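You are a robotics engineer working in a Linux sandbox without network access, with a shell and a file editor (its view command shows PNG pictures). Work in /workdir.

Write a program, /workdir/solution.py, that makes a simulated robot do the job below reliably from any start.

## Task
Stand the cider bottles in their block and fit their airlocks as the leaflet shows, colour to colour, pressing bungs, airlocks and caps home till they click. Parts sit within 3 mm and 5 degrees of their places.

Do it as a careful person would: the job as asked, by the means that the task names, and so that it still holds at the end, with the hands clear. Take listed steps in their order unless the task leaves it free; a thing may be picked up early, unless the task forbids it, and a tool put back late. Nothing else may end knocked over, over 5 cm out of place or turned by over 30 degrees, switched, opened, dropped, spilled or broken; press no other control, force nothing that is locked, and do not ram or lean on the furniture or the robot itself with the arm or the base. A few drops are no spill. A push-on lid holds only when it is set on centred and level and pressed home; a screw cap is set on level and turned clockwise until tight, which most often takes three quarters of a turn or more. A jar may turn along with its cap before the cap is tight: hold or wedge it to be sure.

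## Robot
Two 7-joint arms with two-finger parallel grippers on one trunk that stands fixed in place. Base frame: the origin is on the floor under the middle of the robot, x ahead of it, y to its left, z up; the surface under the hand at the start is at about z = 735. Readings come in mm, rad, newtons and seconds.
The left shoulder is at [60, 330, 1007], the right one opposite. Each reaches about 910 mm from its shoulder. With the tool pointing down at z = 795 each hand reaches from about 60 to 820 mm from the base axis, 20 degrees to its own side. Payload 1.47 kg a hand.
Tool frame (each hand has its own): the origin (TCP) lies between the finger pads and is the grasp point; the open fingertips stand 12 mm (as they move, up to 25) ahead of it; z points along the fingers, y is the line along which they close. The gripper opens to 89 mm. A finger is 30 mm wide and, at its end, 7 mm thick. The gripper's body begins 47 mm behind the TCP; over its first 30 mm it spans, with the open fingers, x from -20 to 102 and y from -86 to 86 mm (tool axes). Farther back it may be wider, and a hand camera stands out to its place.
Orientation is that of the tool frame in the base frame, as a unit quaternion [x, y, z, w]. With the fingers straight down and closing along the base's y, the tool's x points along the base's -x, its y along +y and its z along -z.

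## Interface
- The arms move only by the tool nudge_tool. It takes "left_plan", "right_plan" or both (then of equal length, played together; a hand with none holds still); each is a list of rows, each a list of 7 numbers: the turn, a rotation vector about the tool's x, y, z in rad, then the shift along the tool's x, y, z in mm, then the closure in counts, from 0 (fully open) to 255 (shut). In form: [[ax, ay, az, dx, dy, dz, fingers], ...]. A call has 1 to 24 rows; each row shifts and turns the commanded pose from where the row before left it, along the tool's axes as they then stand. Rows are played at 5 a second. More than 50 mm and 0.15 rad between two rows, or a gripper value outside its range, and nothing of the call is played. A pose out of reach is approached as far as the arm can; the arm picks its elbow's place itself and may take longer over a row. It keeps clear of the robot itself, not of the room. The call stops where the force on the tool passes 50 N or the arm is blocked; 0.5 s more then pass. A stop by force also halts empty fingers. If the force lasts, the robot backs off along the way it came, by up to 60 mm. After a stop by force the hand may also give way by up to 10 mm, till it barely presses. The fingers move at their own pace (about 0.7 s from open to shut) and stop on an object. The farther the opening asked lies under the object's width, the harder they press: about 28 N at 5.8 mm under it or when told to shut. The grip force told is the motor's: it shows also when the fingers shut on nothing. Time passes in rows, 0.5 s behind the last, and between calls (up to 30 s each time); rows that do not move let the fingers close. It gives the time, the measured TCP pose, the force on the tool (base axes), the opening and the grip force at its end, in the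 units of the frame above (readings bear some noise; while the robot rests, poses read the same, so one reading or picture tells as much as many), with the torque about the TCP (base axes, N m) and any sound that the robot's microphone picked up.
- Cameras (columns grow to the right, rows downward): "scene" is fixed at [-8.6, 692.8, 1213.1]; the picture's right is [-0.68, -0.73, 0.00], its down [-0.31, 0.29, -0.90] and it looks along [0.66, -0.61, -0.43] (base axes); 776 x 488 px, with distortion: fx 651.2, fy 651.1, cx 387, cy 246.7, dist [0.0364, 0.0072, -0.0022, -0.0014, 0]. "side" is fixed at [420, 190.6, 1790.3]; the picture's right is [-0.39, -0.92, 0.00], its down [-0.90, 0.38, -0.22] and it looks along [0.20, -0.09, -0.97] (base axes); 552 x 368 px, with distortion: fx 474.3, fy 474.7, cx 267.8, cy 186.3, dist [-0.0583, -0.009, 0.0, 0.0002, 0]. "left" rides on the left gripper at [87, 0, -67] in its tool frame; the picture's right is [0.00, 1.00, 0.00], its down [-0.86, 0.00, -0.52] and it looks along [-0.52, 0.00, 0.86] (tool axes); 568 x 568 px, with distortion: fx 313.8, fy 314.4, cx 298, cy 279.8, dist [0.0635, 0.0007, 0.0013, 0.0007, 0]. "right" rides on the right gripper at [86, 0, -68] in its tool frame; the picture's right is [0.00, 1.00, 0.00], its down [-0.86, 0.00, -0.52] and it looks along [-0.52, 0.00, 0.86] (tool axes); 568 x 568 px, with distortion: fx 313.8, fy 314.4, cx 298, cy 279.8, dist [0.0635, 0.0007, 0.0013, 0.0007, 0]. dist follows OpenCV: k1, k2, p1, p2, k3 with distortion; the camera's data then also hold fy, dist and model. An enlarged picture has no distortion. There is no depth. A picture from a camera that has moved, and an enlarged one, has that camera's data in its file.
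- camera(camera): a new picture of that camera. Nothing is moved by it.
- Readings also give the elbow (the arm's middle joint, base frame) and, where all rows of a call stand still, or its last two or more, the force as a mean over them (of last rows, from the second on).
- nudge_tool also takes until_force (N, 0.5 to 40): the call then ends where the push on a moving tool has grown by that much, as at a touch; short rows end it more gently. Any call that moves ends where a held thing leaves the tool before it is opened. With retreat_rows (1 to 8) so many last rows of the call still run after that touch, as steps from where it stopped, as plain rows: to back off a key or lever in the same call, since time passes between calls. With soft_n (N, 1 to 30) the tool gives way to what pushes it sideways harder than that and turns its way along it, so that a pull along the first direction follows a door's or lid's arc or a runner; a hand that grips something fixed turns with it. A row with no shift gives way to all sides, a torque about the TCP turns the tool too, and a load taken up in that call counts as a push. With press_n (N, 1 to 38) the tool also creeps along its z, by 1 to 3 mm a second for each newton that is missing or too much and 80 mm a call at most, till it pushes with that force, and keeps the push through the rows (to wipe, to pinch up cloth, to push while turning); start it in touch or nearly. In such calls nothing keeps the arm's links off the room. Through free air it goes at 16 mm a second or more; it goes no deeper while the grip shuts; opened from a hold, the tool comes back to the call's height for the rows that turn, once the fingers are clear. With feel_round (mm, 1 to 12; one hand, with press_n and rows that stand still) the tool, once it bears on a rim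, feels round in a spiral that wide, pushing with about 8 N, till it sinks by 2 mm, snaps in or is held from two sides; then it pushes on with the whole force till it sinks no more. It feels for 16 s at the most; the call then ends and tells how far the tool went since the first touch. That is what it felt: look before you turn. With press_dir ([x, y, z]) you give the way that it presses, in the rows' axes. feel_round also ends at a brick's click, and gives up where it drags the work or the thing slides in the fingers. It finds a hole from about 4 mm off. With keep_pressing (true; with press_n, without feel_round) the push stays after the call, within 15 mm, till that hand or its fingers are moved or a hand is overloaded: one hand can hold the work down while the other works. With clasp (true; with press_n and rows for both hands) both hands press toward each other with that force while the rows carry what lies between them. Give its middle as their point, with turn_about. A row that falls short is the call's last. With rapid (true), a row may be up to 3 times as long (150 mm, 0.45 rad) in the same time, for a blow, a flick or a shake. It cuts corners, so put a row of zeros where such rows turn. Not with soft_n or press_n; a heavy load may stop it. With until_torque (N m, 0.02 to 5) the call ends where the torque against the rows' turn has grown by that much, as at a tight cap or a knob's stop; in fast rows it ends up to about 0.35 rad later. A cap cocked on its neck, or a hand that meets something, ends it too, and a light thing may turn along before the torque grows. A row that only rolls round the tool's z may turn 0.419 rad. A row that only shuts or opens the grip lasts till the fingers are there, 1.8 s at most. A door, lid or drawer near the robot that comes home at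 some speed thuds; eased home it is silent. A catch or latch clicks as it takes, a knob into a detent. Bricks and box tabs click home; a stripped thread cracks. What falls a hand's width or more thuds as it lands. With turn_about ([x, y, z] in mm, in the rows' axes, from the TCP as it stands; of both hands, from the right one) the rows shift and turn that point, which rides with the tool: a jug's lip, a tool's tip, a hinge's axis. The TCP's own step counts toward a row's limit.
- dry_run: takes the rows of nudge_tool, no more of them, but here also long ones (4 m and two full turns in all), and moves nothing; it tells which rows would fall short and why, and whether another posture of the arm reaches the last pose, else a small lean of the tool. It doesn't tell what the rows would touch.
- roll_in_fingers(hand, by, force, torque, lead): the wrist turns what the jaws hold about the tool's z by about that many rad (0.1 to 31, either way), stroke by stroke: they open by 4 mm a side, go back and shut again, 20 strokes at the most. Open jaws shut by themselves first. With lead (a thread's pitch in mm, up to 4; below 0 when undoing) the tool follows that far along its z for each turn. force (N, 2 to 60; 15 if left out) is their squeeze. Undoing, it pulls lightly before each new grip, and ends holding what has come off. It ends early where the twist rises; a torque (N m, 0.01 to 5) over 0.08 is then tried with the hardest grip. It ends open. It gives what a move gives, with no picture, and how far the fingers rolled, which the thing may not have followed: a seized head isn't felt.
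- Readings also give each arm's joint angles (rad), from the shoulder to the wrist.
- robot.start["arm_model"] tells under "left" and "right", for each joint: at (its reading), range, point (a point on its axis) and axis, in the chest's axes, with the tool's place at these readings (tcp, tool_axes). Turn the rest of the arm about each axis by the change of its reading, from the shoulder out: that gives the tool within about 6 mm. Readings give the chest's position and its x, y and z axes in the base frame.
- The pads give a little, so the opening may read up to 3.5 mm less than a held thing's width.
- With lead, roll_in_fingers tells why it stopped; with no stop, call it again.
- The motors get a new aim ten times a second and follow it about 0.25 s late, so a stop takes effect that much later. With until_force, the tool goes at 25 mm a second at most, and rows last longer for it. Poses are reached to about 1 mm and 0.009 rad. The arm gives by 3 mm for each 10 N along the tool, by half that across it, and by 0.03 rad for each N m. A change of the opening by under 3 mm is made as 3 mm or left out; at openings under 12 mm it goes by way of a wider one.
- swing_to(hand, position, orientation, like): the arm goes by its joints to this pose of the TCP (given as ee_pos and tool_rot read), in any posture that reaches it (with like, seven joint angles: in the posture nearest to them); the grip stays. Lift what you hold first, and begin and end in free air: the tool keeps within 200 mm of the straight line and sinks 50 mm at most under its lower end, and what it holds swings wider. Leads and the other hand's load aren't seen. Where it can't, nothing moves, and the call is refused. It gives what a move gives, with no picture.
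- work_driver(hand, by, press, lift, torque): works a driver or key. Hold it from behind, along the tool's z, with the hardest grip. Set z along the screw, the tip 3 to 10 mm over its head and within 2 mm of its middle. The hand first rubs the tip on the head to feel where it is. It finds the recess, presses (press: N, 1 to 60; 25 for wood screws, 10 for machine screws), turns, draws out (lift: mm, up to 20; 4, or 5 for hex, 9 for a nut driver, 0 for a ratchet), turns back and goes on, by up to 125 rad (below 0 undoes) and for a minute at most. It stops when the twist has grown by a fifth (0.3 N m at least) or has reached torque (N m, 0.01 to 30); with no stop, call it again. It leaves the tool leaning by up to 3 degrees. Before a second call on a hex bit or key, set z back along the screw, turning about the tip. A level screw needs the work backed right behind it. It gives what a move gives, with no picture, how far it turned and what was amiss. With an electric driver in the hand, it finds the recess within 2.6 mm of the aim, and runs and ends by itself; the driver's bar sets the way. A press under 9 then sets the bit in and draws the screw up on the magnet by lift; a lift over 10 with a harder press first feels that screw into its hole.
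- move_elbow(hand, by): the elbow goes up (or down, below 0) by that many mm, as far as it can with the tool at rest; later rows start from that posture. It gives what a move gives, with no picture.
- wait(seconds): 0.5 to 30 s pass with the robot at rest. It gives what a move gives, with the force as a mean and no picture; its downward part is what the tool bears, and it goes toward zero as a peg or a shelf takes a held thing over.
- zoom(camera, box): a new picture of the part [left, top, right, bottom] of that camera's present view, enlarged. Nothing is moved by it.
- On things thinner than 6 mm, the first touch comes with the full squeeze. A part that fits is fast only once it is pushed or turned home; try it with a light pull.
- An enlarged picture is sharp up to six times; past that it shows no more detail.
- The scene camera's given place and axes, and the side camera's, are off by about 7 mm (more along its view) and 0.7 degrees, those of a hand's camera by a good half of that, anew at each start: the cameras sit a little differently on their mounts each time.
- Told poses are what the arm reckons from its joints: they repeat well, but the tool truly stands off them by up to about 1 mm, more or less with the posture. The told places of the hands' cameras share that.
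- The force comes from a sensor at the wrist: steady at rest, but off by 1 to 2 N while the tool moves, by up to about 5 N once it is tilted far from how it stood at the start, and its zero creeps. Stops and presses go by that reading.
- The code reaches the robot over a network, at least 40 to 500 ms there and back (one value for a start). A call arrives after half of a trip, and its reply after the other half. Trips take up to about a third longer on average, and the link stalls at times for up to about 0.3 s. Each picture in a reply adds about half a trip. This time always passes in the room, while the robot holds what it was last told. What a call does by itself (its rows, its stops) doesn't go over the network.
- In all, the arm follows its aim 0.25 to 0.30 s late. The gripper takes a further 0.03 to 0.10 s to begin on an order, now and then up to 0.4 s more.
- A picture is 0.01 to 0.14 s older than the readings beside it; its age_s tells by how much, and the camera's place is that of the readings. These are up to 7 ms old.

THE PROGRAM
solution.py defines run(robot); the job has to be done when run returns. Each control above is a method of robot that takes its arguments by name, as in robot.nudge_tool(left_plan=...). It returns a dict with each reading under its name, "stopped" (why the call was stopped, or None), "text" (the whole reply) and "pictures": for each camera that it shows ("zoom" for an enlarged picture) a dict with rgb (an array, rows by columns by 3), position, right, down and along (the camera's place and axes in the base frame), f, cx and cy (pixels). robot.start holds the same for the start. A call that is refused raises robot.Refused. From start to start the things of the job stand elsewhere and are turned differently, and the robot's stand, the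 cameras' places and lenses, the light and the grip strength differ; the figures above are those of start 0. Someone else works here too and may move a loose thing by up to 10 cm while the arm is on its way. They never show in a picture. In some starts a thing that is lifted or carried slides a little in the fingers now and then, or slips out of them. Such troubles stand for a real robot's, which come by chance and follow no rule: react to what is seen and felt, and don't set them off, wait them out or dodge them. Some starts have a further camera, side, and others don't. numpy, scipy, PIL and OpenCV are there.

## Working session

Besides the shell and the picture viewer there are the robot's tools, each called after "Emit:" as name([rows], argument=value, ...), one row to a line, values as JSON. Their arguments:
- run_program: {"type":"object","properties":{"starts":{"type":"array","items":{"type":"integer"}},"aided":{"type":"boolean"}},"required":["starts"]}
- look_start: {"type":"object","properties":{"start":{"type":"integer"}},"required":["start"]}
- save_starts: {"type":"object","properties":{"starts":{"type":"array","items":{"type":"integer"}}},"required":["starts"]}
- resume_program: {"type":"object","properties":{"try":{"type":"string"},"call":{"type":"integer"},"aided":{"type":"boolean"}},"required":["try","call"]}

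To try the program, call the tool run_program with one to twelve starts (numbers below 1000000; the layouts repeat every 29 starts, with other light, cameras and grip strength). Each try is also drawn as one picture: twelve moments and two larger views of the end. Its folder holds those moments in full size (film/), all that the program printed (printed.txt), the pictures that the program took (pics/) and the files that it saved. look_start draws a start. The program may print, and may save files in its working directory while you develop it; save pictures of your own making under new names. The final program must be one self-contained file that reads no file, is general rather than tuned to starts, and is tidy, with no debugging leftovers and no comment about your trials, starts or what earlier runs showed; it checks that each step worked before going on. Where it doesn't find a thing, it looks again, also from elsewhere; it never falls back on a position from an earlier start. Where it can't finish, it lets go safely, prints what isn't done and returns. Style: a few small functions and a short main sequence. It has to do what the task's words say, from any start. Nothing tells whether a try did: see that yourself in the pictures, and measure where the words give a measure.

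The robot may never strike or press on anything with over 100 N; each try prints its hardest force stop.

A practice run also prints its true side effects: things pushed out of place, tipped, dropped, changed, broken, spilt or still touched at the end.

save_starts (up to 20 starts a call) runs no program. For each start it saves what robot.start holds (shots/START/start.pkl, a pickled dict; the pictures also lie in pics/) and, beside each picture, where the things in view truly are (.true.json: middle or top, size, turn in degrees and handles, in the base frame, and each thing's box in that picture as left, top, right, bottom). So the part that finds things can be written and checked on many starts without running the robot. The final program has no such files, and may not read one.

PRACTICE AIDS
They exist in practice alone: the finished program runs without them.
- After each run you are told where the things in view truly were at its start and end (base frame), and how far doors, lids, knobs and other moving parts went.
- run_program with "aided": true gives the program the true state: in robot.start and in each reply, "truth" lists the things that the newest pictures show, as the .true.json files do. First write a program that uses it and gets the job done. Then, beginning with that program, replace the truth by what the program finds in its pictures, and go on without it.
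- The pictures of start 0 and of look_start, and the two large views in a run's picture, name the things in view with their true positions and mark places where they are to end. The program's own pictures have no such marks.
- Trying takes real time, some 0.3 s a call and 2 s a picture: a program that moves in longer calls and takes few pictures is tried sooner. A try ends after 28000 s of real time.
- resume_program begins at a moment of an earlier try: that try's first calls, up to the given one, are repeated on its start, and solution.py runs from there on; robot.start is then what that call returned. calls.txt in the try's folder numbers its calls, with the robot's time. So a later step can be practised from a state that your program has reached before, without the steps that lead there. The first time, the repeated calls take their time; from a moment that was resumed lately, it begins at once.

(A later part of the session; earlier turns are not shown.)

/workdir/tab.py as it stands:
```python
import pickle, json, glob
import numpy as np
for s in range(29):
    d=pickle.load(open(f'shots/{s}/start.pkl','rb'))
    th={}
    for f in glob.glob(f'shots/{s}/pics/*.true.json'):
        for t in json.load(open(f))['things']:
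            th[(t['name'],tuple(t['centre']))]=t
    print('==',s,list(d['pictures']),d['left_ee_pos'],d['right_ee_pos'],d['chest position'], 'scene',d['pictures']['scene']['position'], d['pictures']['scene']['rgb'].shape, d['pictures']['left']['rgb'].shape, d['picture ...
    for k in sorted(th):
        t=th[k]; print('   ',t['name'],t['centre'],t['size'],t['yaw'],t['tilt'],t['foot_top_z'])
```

```bash
cd /workdir; python3 tab.py > tab.txt; grep == tab.txt | tail -16 | cut -c1-170; echo; echo odd; awk '/==/{s=$2} !/==/{ if ($0 !~ / (0|90) \[735.0, (771|748|761|885|781|765|770).0\]/) print s, $0}' tab.txt; echo; grep -E "block|holder" tab.txt | cut -c1-100 | awk '{print}' | tail -42
python3 - <<'E'
from PIL import Image
import glob
for cam in ['side']:
    for part,rng in enumerate([range(0,12),range(12,24)]):
        W=Image.new('RGB',(552*3,368*4))
        for i,s in enumerate(rng):
            try: W.paste(Image.open(f'/workdir/shots/{s}/pics/000_{cam}.png'),((i%3)*552,(i//3)*368))
            except Exception as e: print(e)
        W.save(f'/workdir/m_{cam}{part}.png')
E
```

```text
== 13 ['scene', 'right', 'left', 'side'] [450.6, 306.4, 1037.6] [385.6, -67.5, 1076.3] [0.0, -0.0, 1006.8] scene [  87.8 1191.2 1376.6] (488, 776, 3) (568, 568, 3) 313.8
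== 14 ['scene', 'right', 'left', 'side'] [418.3, 198.5, 1010.9] [377.2, -105.3, 1080.8] [-0.0, 0.1, 1007.1] scene [ 342.4  794.7 1142.5] (488, 776, 3) (568, 568, 3) 313.8
== 15 ['scene', 'right', 'left', 'side'] [410.0, 214.6, 1020.3] [378.8, -100.5, 1075.6] [0.2, -0.2, 1007.1] scene [ 126.6  707.  1148. ] (488, 776, 3) (568, 568, 3) 313.8
== 16 ['scene', 'right', 'left', 'side'] [377.4, 104.7, 1063.7] [324.8, -630.3, 1088.7] [-0.2, -0.0, 1006.7] scene [  21.6  581.7 1202.4] (488, 776, 3) (568, 568, 3) 313.
== 17 ['scene', 'right', 'left', 'side'] [427.6, 178.6, 1034.3] [426.6, -179.2, 1042.1] [-0.1, -0.2, 1007.1] scene [ 383.5  950.8 1064.3] (488, 776, 3) (568, 568, 3) 313.
== 18 ['scene', 'right', 'left', 'side'] [449.2, 111.6, 1039.3] [447.8, -266.3, 1000.8] [-0.0, 0.1, 1006.9] scene [ 224.3  786.7 1170.2] (488, 776, 3) (568, 568, 3) 313.8
== 19 ['scene', 'right', 'left', 'side'] [447.9, 116.5, 988.7] [411.3, -211.8, 1061.4] [0.0, -0.0, 1006.9] scene [ 249.1  746.1 1159.6] (488, 776, 3) (568, 568, 3) 313.8
== 20 ['scene', 'right', 'left', 'side'] [444.9, 127.5, 1056.5] [392.2, -246.2, 1097.5] [0.0, 0.1, 1007.1] scene [ -17.7  985.4 1368.1] (488, 776, 3) (568, 568, 3) 313.8
== 21 ['scene', 'right', 'left', 'side'] [295.7, 653.7, 1096.5] [383.8, -77.8, 1085.7] [0.0, 0.1, 1006.9] scene [ -34.1  929.6 1230.2] (488, 776, 3) (568, 568, 3) 313.8
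== 22 ['scene', 'right', 'left', 'side'] [428.3, 176.2, 1015.7] [404.2, -225.4, 1087.7] [0.0, 0.2, 1007.0] scene [  66.3  845.9 1166.2] (488, 776, 3) (568, 568, 3) 313.8
== 23 ['scene', 'right', 'left', 'side'] [398.3, 235.3, 1035.9] [457.3, -73.3, 1021.4] [-0.0, 0.0, 1007.1] scene [ -51.8  691.6 1191.6] (488, 776, 3) (568, 568, 3) 313.8
== 24 ['scene', 'right', 'left', 'side'] [442.5, 135.7, 1060.2] [428.8, -241.4, 1078.2] [0.1, 0.1, 1007.0] scene [  94.5  704.4 1267.8] (488, 776, 3) (568, 568, 3) 313.8
== 25 ['scene', 'right', 'left', 'side'] [401.5, 538.7, 1077.1] [391.0, -246.1, 1081.8] [0.0, 0.0, 1007.2] scene [ -49.2 -706.6 1232.6] (488, 776, 3) (568, 568, 3) 313.8
== 26 ['scene', 'right', 'left', 'side'] [401.7, 229.6, 1096.9] [381.9, -88.6, 1085.2] [-0.0, 0.1, 1007.0] scene [ 378.4  983.4 1102.5] (488, 776, 3) (568, 568, 3) 313.8
== 27 ['scene', 'right', 'left', 'side'] [491.0, 334.5, 1002.1] [432.7, -162.2, 1044.7] [0.0, 0.2, 1007.0] scene [  42.6 1241.1 1271.3] (488, 776, 3) (568, 568, 3) 313.8
== 28 ['scene', 'right', 'left', 'side'] [434.5, 159.5, 1040.1] [422.5, -248.2, 1052.6] [0.1, -0.0, 1006.8] scene [ 261.8  890.  1150.9] (488, 776, 3) (568, 568, 3) 313.8

odd
3     bung [622.0, 302.0, 747.0] [29.0, 27.0, 30.0] 109.0 69 [725.0, 769.0]
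13     airlock [757.0, -179.0, 778.0] [36.0, 36.0, 75.0] 41.0 3 [740.0, 817.0]
19     airlock [669.0, 262.0, 753.0] [36.0, 36.0, 75.0] -155.0 90 [730.0, 776.0]
19     airlock [740.0, -311.0, 752.0] [36.0, 36.0, 75.0] -92.0 90 [727.0, 778.0]
27     airlock [431.0, -135.0, 753.0] [36.0, 36.0, 75.0] 165.0 90 [728.0, 778.0]
28     bung [629.0, 256.0, 759.0] [29.0, 27.0, 30.0] -4.0 7 [742.0, 776.0]

    airlock holder [644.0, -360.0, 748.0] [50.0, 130.0, 26.0] -90.0 0 [735.0, 761.0]
    airlock holder [644.0, 240.0, 748.0] [50.0, 130.0, 26.0] -90.0 0 [735.0, 761.0]
    bottle block [413.0, -136.0, 758.0] [230.0, 110.0, 46.0] -159.0 0 [735.0, 781.0]
    airlock holder [694.0, 390.0, 748.0] [50.0, 130.0, 26.0] -90.0 0 [735.0, 761.0]
    bottle block [525.0, 154.0, 758.0] [230.0, 110.0, 46.0] 84.0 0 [735.0, 781.0]
    airlock holder [644.0, 340.0, 748.0] [50.0, 130.0, 26.0] -90.0 0 [735.0, 761.0]
    bottle block [634.0, 40.0, 758.0] [230.0, 110.0, 46.0] -90.0 0 [735.0, 781.0]
    bottle block [704.0, 92.0, 758.0] [230.0, 110.0, 46.0] 1.0 0 [735.0, 781.0]
    airlock holder [644.0, 190.0, 748.0] [50.0, 130.0, 26.0] -90.0 0 [735.0, 761.0]
    bottle block [611.0, -55.0, 758.0] [230.0, 110.0, 46.0] 7.0 0 [735.0, 781.0]
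    airlock holder [644.0, -310.0, 748.0] [50.0, 130.0, 26.0] -90.0 0 [735.0, 761.0]
    airlock holder [644.0, 290.0, 748.0] [50.0, 130.0, 26.0] -90.0 0 [735.0, 761.0]
    bottle block [658.0, 65.0, 758.0] [230.0, 110.0, 46.0] 175.0 0 [735.0, 781.0]
    airlock holder [694.0, -310.0, 748.0] [50.0, 130.0, 26.0] -90.0 0 [735.0, 761.0]
    airlock holder [694.0, 290.0, 748.0] [50.0, 130.0, 26.0] -90.0 0 [735.0, 761.0]
    bottle block [725.0, 95.0, 758.0] [230.0, 110.0, 46.0] 5.0 0 [735.0, 781.0]
    airlock holder [597.0, -328.0, 748.0] [50.0, 130.0, 26.0] -89.0 0 [735.0, 761.0]
    airlock holder [626.0, 346.0, 748.0] [50.0, 130.0, 26.0] -111.0 0 [735.0, 761.0]
    bottle block [478.0, -18.0, 758.0] [230.0, 110.0, 46.0] -115.0 0 [735.0, 781.0]
    airlock holder [644.0, -310.0, 748.0] [50.0, 130.0, 26.0] -90.0 0 [735.0, 761.0]
    airlock holder [644.0, 290.0, 748.0] [50.0, 130.0, 26.0] -90.0 0 [735.0, 761.0]
    bottle block [502.0, -100.0, 758.0] [230.0, 110.0, 46.0] 0.0 0 [735.0, 781.0]
    airlock holder [644.0, -210.0, 748.0] [50.0, 130.0, 26.0] -90.0 0 [735.0, 761.0]
    bottle block [648.0, 86.0, 758.0] [230.0, 110.0, 46.0] -95.0 0 [735.0, 781.0]
    airlock holder [644.0, -310.0, 748.0] [50.0, 130.0, 26.0] -90.0 0 [735.0, 761.0]
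    airlock holder [644.0, 290.0, 748.0] [50.0, 130.0, 26.0] -90.0 0 [735.0, 761.0]
    bottle block [563.0, 7.0, 758.0] [230.0, 110.0, 46.0] -69.0 0 [735.0, 781.0]
    airlock holder [694.0, -160.0, 748.0] [50.0, 130.0, 26.0] -90.0 0 [735.0, 761.0]
    bottle block [698.0, 79.0, 758.0] [230.0, 110.0, 46.0] 176.0 0 [735.0, 781.0]
    airlock holder [694.0, -310.0, 748.0] [50.0, 130.0, 26.0] -90.0 0 [735.0, 761.0]
    airlock holder [694.0, 290.0, 748.0] [50.0, 130.0, 26.0] -90.0 0 [735.0, 761.0]
    bottle block [459.0, -78.0, 758.0] [230.0, 110.0, 46.0] -117.0 0 [735.0, 781.0]
    airlock holder [644.0, -360.0, 748.0] [50.0, 130.0, 26.0] -90.0 0 [735.0, 761.0]
    bottle block [681.0, -136.0, 758.0] [230.0, 110.0, 46.0] -179.0 0 [735.0, 781.0]
    airlock holder [644.0, 340.0, 748.0] [50.0, 130.0, 26.0] -90.0 0 [735.0, 761.0]
    bottle block [593.0, -41.0, 758.0] [230.0, 110.0, 46.0] 80.0 0 [735.0, 781.0]
    airlock holder [528.0, -155.0, 748.0] [50.0, 130.0, 26.0] -105.0 0 [735.0, 761.0]
    airlock holder [644.0, 390.0, 748.0] [50.0, 130.0, 26.0] -90.0 0 [735.0, 761.0]
    bottle block [546.0, 156.0, 758.0] [230.0, 110.0, 46.0] 160.0 0 [735.0, 781.0]
    airlock holder [568.0, 300.0, 748.0] [50.0, 130.0, 26.0] -116.0 0 [735.0, 761.0]
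    airlock holder [644.0, -310.0, 748.0] [50.0, 130.0, 26.0] -90.0 0 [735.0, 761.0]
    bottle block [675.0, -27.0, 758.0] [230.0, 110.0, 46.0] -71.0 0 [735.0, 781.0]
```

View /workdir/m_side0.png

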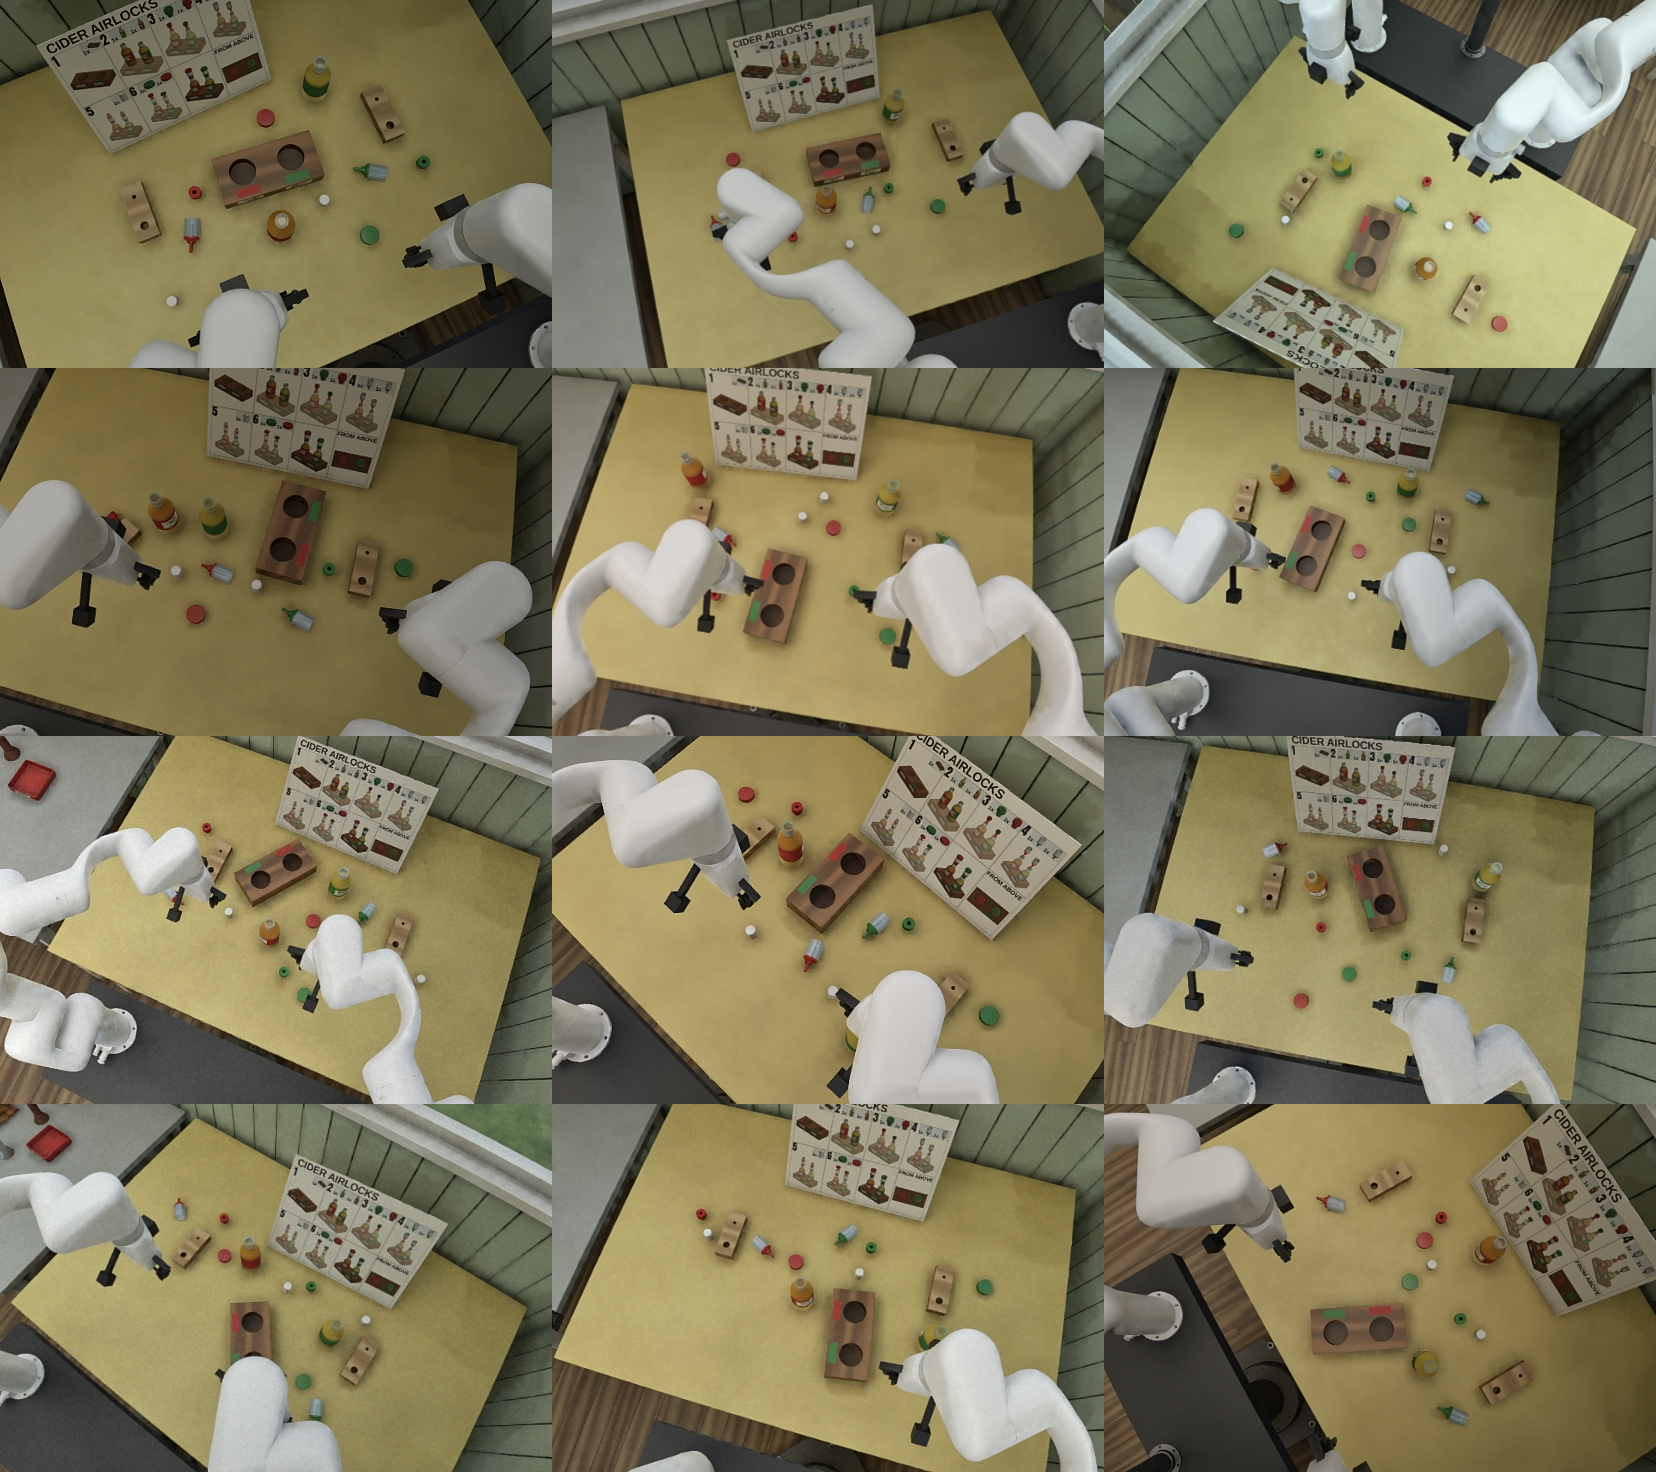

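```bash
cd /workdir; cat > solution.py <<'E'
import numpy as np
from PIL import Image
def sv(r,n):
    for k,p in r['pictures'].items():
        Image.fromarray(p['rgb']).save(f'{n}_{k}.png')
        print(n,k,{a:(b if a!='rgb' else b.shape) for a,b in p.items()})
def run(robot):
    print([m for m in dir(robot) if not m.startswith('_')])
    for i,(cam,box) in enumerate([('scene',[20,60,340,310]),('scene',[40,90,190,200]),('scene',[160,70,310,190]),('scene',[70,180,220,300]),('scene',[200,150,330,270]),
        ('scene',[240,270,320,370]),('scene',[440,210,570,310]),('scene',[270,130,460,330]),('scene',[130,290,240,380]),('scene',[240,370,310,440])]):
        r=robot.zoom(camera=cam,box=box)
        sv(r,f'z{i}')
    print(r['text'])
    r=robot.camera(camera='left'); print(r.keys()); print(r['text'])
    r=robot.nudge_tool(left_plan=[[0,0,0,0,0,-10,0]]); print(r.keys()); print(r['text']); sv(r,'n')
    r=robot.dry_run(left_plan=[[0,0,0,-500,0,200,0]]); print(r)
E
```

```text
(no output)
```

Emit:
run_program(starts=[0], aided=true)

```text
start 0: the program ran to its end; ended at 4 s after 13 calls; force stops 0; side effects: none; picture: runs/003_start0/film.png
truly, at the start (base frame, mm): bottle block middle [672.0, 91.0, 758.0], turned -96.0 degrees; apple cider bottle middle [538.0, 117.0, 810.0], turned 38.0 degrees; float middle [484.0, 390.0, 752.0], turned -71.0 degrees; pear cider bottle middle [812.0, -89.0, 810.0], turned 100.0 degrees; float middle [558.0, 3.0, 752.0], turned -53.0 degrees; bung middle [686.0, 261.0, 750.0], turned -115.0 degrees; airlock middle [600.0, 303.0, 753.0], turned 157.0 degrees; airlock cap middle [792.0, 45.0, 741.0], turned 23.0 degrees; bung middle [550.0, -242.0, 750.0], turned -7.0 degrees; airlock middle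 [580.0, -121.0, 753.0], turned 58.0 degrees; airlock cap middle [449.0, -62.0, 741.0], turned 128.0 degrees
truly, at the end (base frame, mm): bottle block middle [672.0, 91.0, 758.0], turned -96.0 degrees; apple cider bottle middle [538.0, 117.0, 810.0], turned 38.0 degrees; float middle [484.0, 390.0, 752.0], turned -71.0 degrees; pear cider bottle middle [812.0, -89.0, 810.0], turned 100.0 degrees; float middle [558.0, 3.0, 752.0], turned -53.0 degrees; bung middle [686.0, 261.0, 750.0], turned -115.0 degrees; airlock middle [600.0, 303.0, 753.0], turned 157.0 degrees; airlock cap middle [792.0, 45.0, 741.0], turned 23.0 degrees; bung middle [550.0, -242.0, 750.0], turned -7.0 degrees; airlock middle [580.0, -121.0, 753.0], turned 58.0 degrees; airlock cap middle [449.0, -62.0, 741.0], turned 128.0 degrees
1
left_joint angles: [1.447, -0.717, -0.805, 2.103, -0.492, 1.581, -2.365]
left_elbow: [76.9, 498.9, 1252.0]
right_ee_pos: [383.3, -81.2, 1058.1]
right_tool_rot: [0.0, 1.0, 0.0, 0.001]
right_force: [-0.1, 0.1, 0.0]
right_ft_torque: [-0.02, -0.01, 0.0]
right_gripper_width: 88.8
right_gripper_force: 0.0
right_joint angles: [0.794, -0.244, -0.122, 2.033, -0.03, 1.351, -2.459]
right_elbow: [49.9, -349.1, 1303.9]
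left joints allow a turn about the tool's z of: [1.396, -5.934]
chest position: [0.0, 0.1, 1007.2]
chest axes: [[1.0, 0.0, 0.0], [0.0, 1.0, 0.0], [0.0, 0.0, 1.0]]
{'stopped': None, 'text': 'left hand would fall short: row 1 (row 1: joint 1 at its end (1 is at the shoulder); short by 159.0 mm and 0.0 rad; no clear posture reaches the last pose from here)', 'left hand would fall short': 'row 1 (row 1: joint 1 at its end (1 is at the shoulder); short by 159.0 mm and 0.0 rad; no clear posture reaches the last pose from here)', 'truth': [{'name': 'bottle block', 'centre': [672.0, 91.0, 758.0], 'size': [230.0, 110.0, 46.0], 'yaw': -96.0, 'tilt': 0, 'foot_top_z': [735.0, 781.0]}, {'name': 'apple cider bottle', 'centre': [538.0, 117.0, 810.0], 'size': [58.0, 58.0, 150.0], 'yaw': 38.0, 'tilt': 0, 'foot_top_z': [735.0, 885.0]}, {'name': 'float', 'centre': [484.0, 390.0, 752.0], 'size': [23.0, 22.0, 35.0], 'yaw': -71.0, 'tilt': 0, 'foot_top_z': [735.0, 770.0]}, {'name': 'pear cider bottle', 'centre': [812.0, -89.0, 810.0], 'size': [58.0, 58.0, 150.0], 'yaw': 100.0, 'tilt': 0, 'foot_top_z': [735.0, 885.0]}, {'name': 'float', 'centre': [558.0, 3.0, 752.0], 'size': [23.0, 22.0, 35.0], 'yaw': -53.0, 'tilt': 0, 'foot_top_z': [735.0, 770.0]}, {'name': 'bung', 'centre': [686.0, 261.0, 750.0], 'size': [29.0, 27.0, 30.0], 'yaw': -115.0, 'tilt': 0, 'foot_top_z': [735.0, 765.0]}, {'name': 'airlock', 'centre': [600.0, 303.0, 753.0], 'size': [36.0, 36.0, 75.0], 'yaw': 157.0, 'tilt': 90, 'foot_top_z': [735.0, 771.0]}, {'name': 'airlock cap', 'centre': [792.0, 45.0, 741.0], 'size': [43.0, 42.0, 13.0], 'yaw': 23.0, 'tilt': 0, 'foot_top_z': [735.0, 748.0]}, {'name': 'bung', 'centre': [550.0, -242.0, 750.0], 'size': [29.0, 27.0, 30.0], 'yaw': -7.0, 'tilt': 0, 'foot_top_z': [735.0, 765.0]}, {'name':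 'airlock', 'centre': [580.0, -121.0, 753.0], 'size': [36.0, 36.0, 75.0], 'yaw': 58.0, 'tilt': 90, 'foot_top_z': [735.0, 771.0]}, {'name': 'airlock cap', 'centre': [449.0, -62.0, 741.0], 'size': [43.0, 42.0, 13.0], 'yaw': 128.0, 'tilt': 0, 'foot_top_z': [735.0, 748.0]}], 'pictures': {}}
```

```bash
cd /workdir; ls -R runs/003_start0 | head -70; cut -c1-420 runs/003_start0/printed.txt | sed -n '1,3p;10,75p'; cat runs/003_start0/calls.txt
```

```text
runs/003_start0:
calls.txt
film
film.png
pics
printed.txt
solution.py
z0_zoom.png
z1_zoom.png
z2_zoom.png
z3_zoom.png
z4_zoom.png
z5_zoom.png
z6_zoom.png
z7_zoom.png
z8_zoom.png
z9_zoom.png

runs/003_start0/film:
00_0s.png
01_0s.png
02_0s.png
03_0s.png
04_0s.png
05_0s.png
06_4s.png
07_4s.png
08_4s.png
09_4s.png
10_4s.png
11_4s.png

runs/003_start0/pics:
000_left.json
000_left.png
000_right.json
000_right.png
000_scene.json
000_scene.png
000_side.json
000_side.png
001_zoom.json
001_zoom.png
002_zoom.json
002_zoom.png
003_zoom.json
003_zoom.png
004_zoom.json
004_zoom.png
005_zoom.json
005_zoom.png
006_zoom.json
006_zoom.png
007_zoom.json
007_zoom.png
008_zoom.json
008_zoom.png
009_zoom.json
009_zoom.png
010_zoom.json
010_zoom.png
011_left.json
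011_left.png
['Refused', 'start']
z0 zoom {'position': array([  -8.6,  692.8, 1213.1]), 'right': array([-0.6789, -0.7342,  0.    ]), 'down': array([-0.3137,  0.2901, -0.9041]), 'along': array([ 0.6638, -0.6138, -0.4272]), 'f': 1274.2, 'cx': 767.8, 'cy': 363.4, 'age_s': 0.083, 'rgb': (487, 776, 3)}
z1 zoom {'position': array([  -8.6,  692.8, 1213.1]), 'right': array([-0.6789, -0.7342,  0.    ]), 'down': array([-0.3137,  0.2901, -0.9041]), 'along': array([ 0.6638, -0.6138, -0.4272]), 'f': 2895.2, 'cx': 1583.5, 'cy': 690.6, 'age_s': 0.096, 'rgb': (487, 776, 3)}
z8 zoom {'position': array([  -8.6,  692.8, 1213.1]), 'right': array([-0.6789, -0.7342,  0.    ]), 'down': array([-0.3137,  0.2901, -0.9041]), 'along': array([ 0.6638, -0.6138, -0.4272]), 'f': 3532.9, 'cx': 1477.3, 'cy': -234.6, 'age_s': 0.084, 'rgb': (487, 776, 3)}
z9 zoom {'position': array([  -8.6,  692.8, 1213.1]), 'right': array([-0.6789, -0.7342,  0.    ]), 'down': array([-0.3137,  0.2901, -0.9041]), 'along': array([ 0.6638, -0.6138, -0.4272]), 'f': 4546.3, 'cx': 1167.1, 'cy': -859.4, 'age_s': 0.092, 'rgb': (487, 776, 3)}
6.98 times; it has an f, cx and cy of its own
dict_keys(['stopped', 'text', 'taken', 'truth', 'pictures'])
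taken
dict_keys(['stopped', 'text', 'time_s', 'left_ee_pos', 'left_tool_rot', 'left_force', 'left_ft_torque', 'left_gripper_width', 'left_gripper_force', 'left_joint angles', 'left_elbow', 'right_ee_pos', 'right_tool_rot', 'right_force', 'right_ft_torque', 'right_gripper_width', 'right_gripper_force', 'right_joint angles', 'right_elbow', "left joints allow a turn about the tool's z of", 'chest position', 'chest axes', 'tru
time_s: 4.4
left_ee_pos: [400.7, 231.9, 1076.6]
left_tool_rot: [0.0, 1.0, 0.0, -0.001]
left_force: [0.2, 0.0, 0.0]
left_ft_torque: [0.0, 0.03, 0.01]
left_gripper_width: 88.8
left_gripper_force: 0.1
left_joint angles: [1.447, -0.717, -0.805, 2.103, -0.492, 1.581, -2.365]
left_elbow: [76.9, 498.9, 1252.0]
right_ee_pos: [383.3, -81.2, 1058.1]
right_tool_rot: [0.0, 1.0, 0.0, 0.001]
right_force: [-0.1, 0.1, 0.0]
right_ft_torque: [-0.02, -0.01, 0.0]
right_gripper_width: 88.8
right_gripper_force: 0.0
right_joint angles: [0.794, -0.244, -0.122, 2.033, -0.03, 1.351, -2.459]
right_elbow: [49.9, -349.1, 1303.9]
left joints allow a turn about the tool's z of: [1.396, -5.934]
chest position: [0.0, 0.1, 1007.2]
chest axes: [[1.0, 0.0, 0.0], [0.0, 1.0, 0.0], [0.0, 0.0, 1.0]]
{'stopped': None, 'text': 'left hand would fall short: row 1 (row 1: joint 1 at its end (1 is at the shoulder); short by 159.0 mm and 0.0 rad; no clear posture reaches the last pose from here)', 'left hand would fall short': 'row 1 (row 1: joint 1 at its end (1 is at the shoulder); short by 159.0 mm and 0.0 rad; no clear posture reaches the last pose from here)', 'truth': [{'name': 'bottle block', 'centre': [672.0, 9
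1 0.1 s zoom
2 0.3 s zoom
3 0.7 s zoom
4 1.0 s zoom
5 1.3 s zoom
6 1.6 s zoom
7 2.0 s zoom
8 2.4 s zoom
9 2.8 s zoom
10 3.2 s zoom
11 3.6 s camera
12 4.4 s nudge_tool
13 4.5 s dry_run
```

```bash
cd /workdir; cat > mont.py <<'E'
import sys
from PIL import Image
def mont(files,out,cols=2,scale=1.0):
    ims=[Image.open(f).convert('RGB') for f in files]
    ims=[i.resize((int(i.width*scale),int(i.height*scale)),Image.LANCZOS) for i in ims]
    w=max(i.width for i in ims);h=max(i.height for i in ims)
    rows=(len(ims)+cols-1)//cols
    W=Image.new('RGB',(w*cols,h*rows))
    for k,i in enumerate(ims): W.paste(i,((k%cols)*w,(k//cols)*h))
    W.save(out)
if __name__=='__main__':
    mont(sys.argv[4:],sys.argv[1],int(sys.argv[2]),float(sys.argv[3]))
E
python3 mont.py m.png 2 1 runs/003_start0/z{1,2,3,4}_zoom.png;python3 mont.py m2.png 2 1 runs/003_start0/z{5,6,7,8}_zoom.png
```

```text
(no output)
```

View /workdir/m.png

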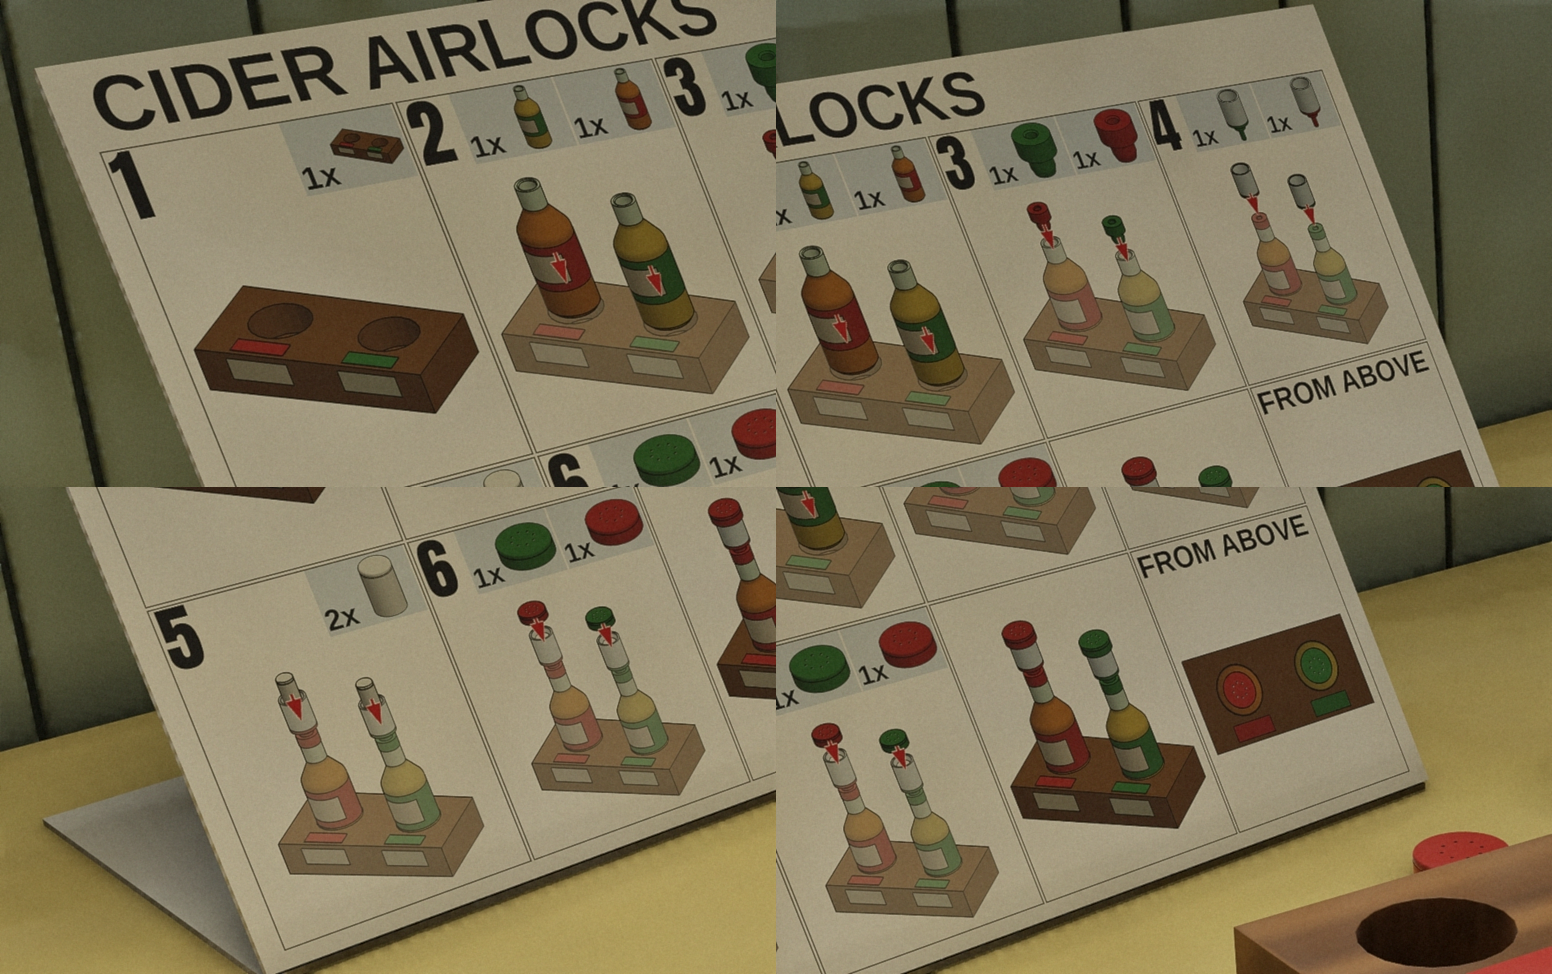

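View /workdir/m2.png

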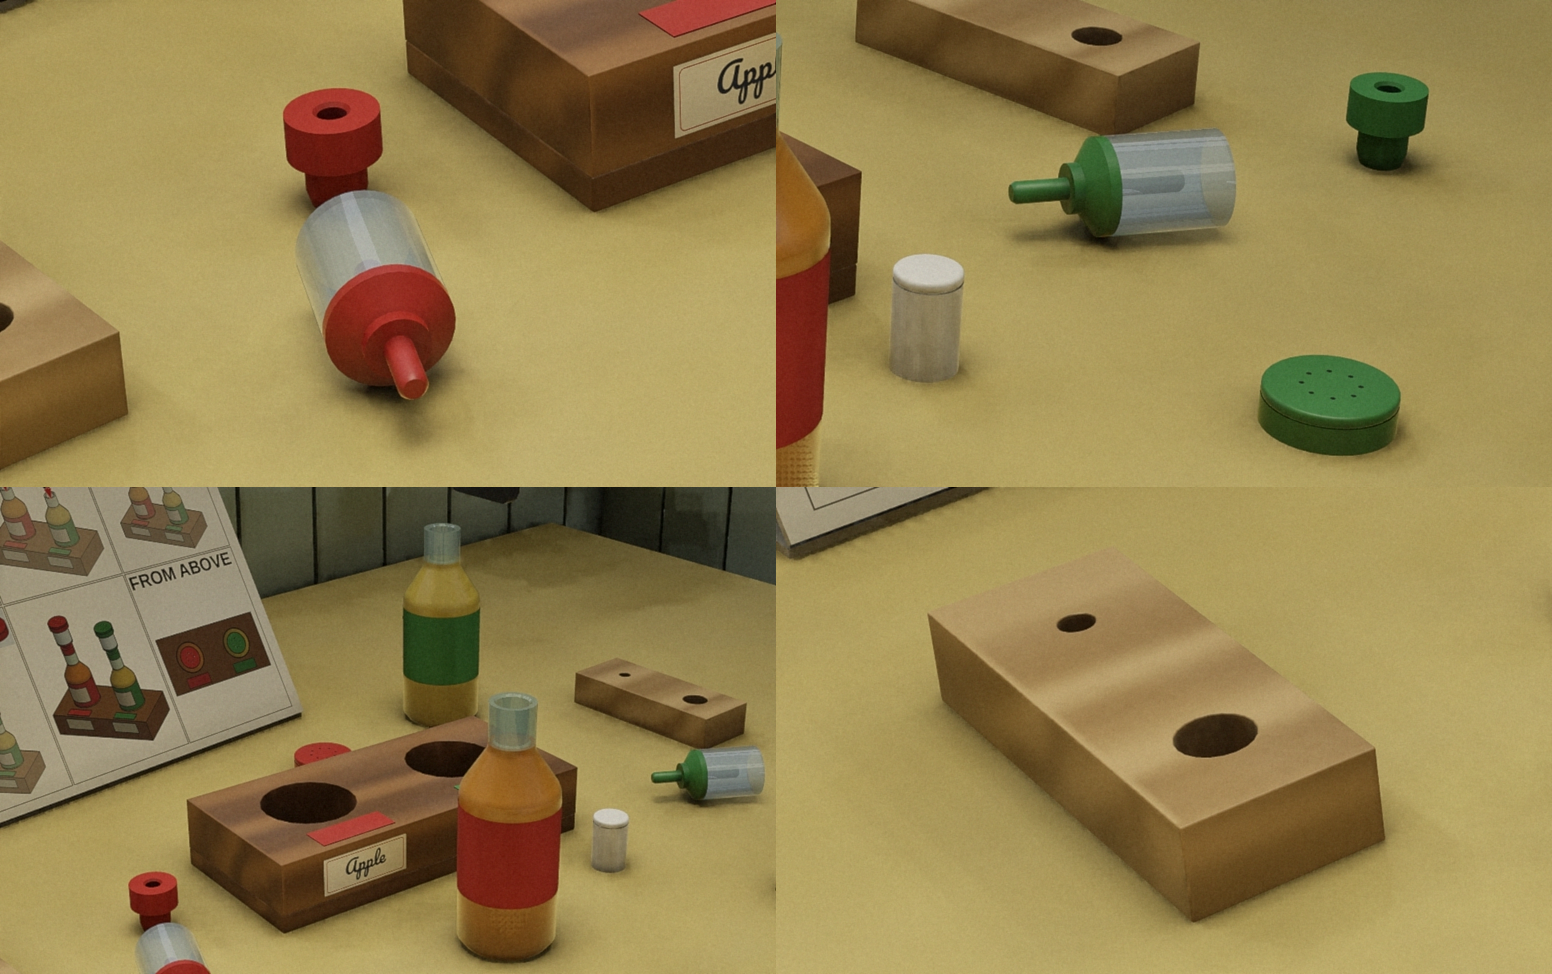

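```bash
cd /workdir; python3 - <<'E'
from PIL import Image
W=Image.new('RGB',(1600,1000))
a=Image.open('start0/pics/000_scene.png').crop((280,210,480,330)).resize((800,480),Image.LANCZOS); W.paste(a,(0,0))
for k,(s,c,b) in enumerate([(3,'left',(250,200,568,420)),(13,'right',(60,250,378,470)),(28,'left',(250,200,568,420))]):
    a=Image.open(f'shots/{s}/pics/000_{c}.png').crop(b).resize((720,498),Image.LANCZOS); W.paste(a,(((k+1)%2)*800,((k+1)//2)*500))
W.save('m.png')
E
python3 mont.py m2.png 3 1 shots/{13,14,15,16,19,21,23,27,28}/pics/000_side.png
```

```text
(no output)
```

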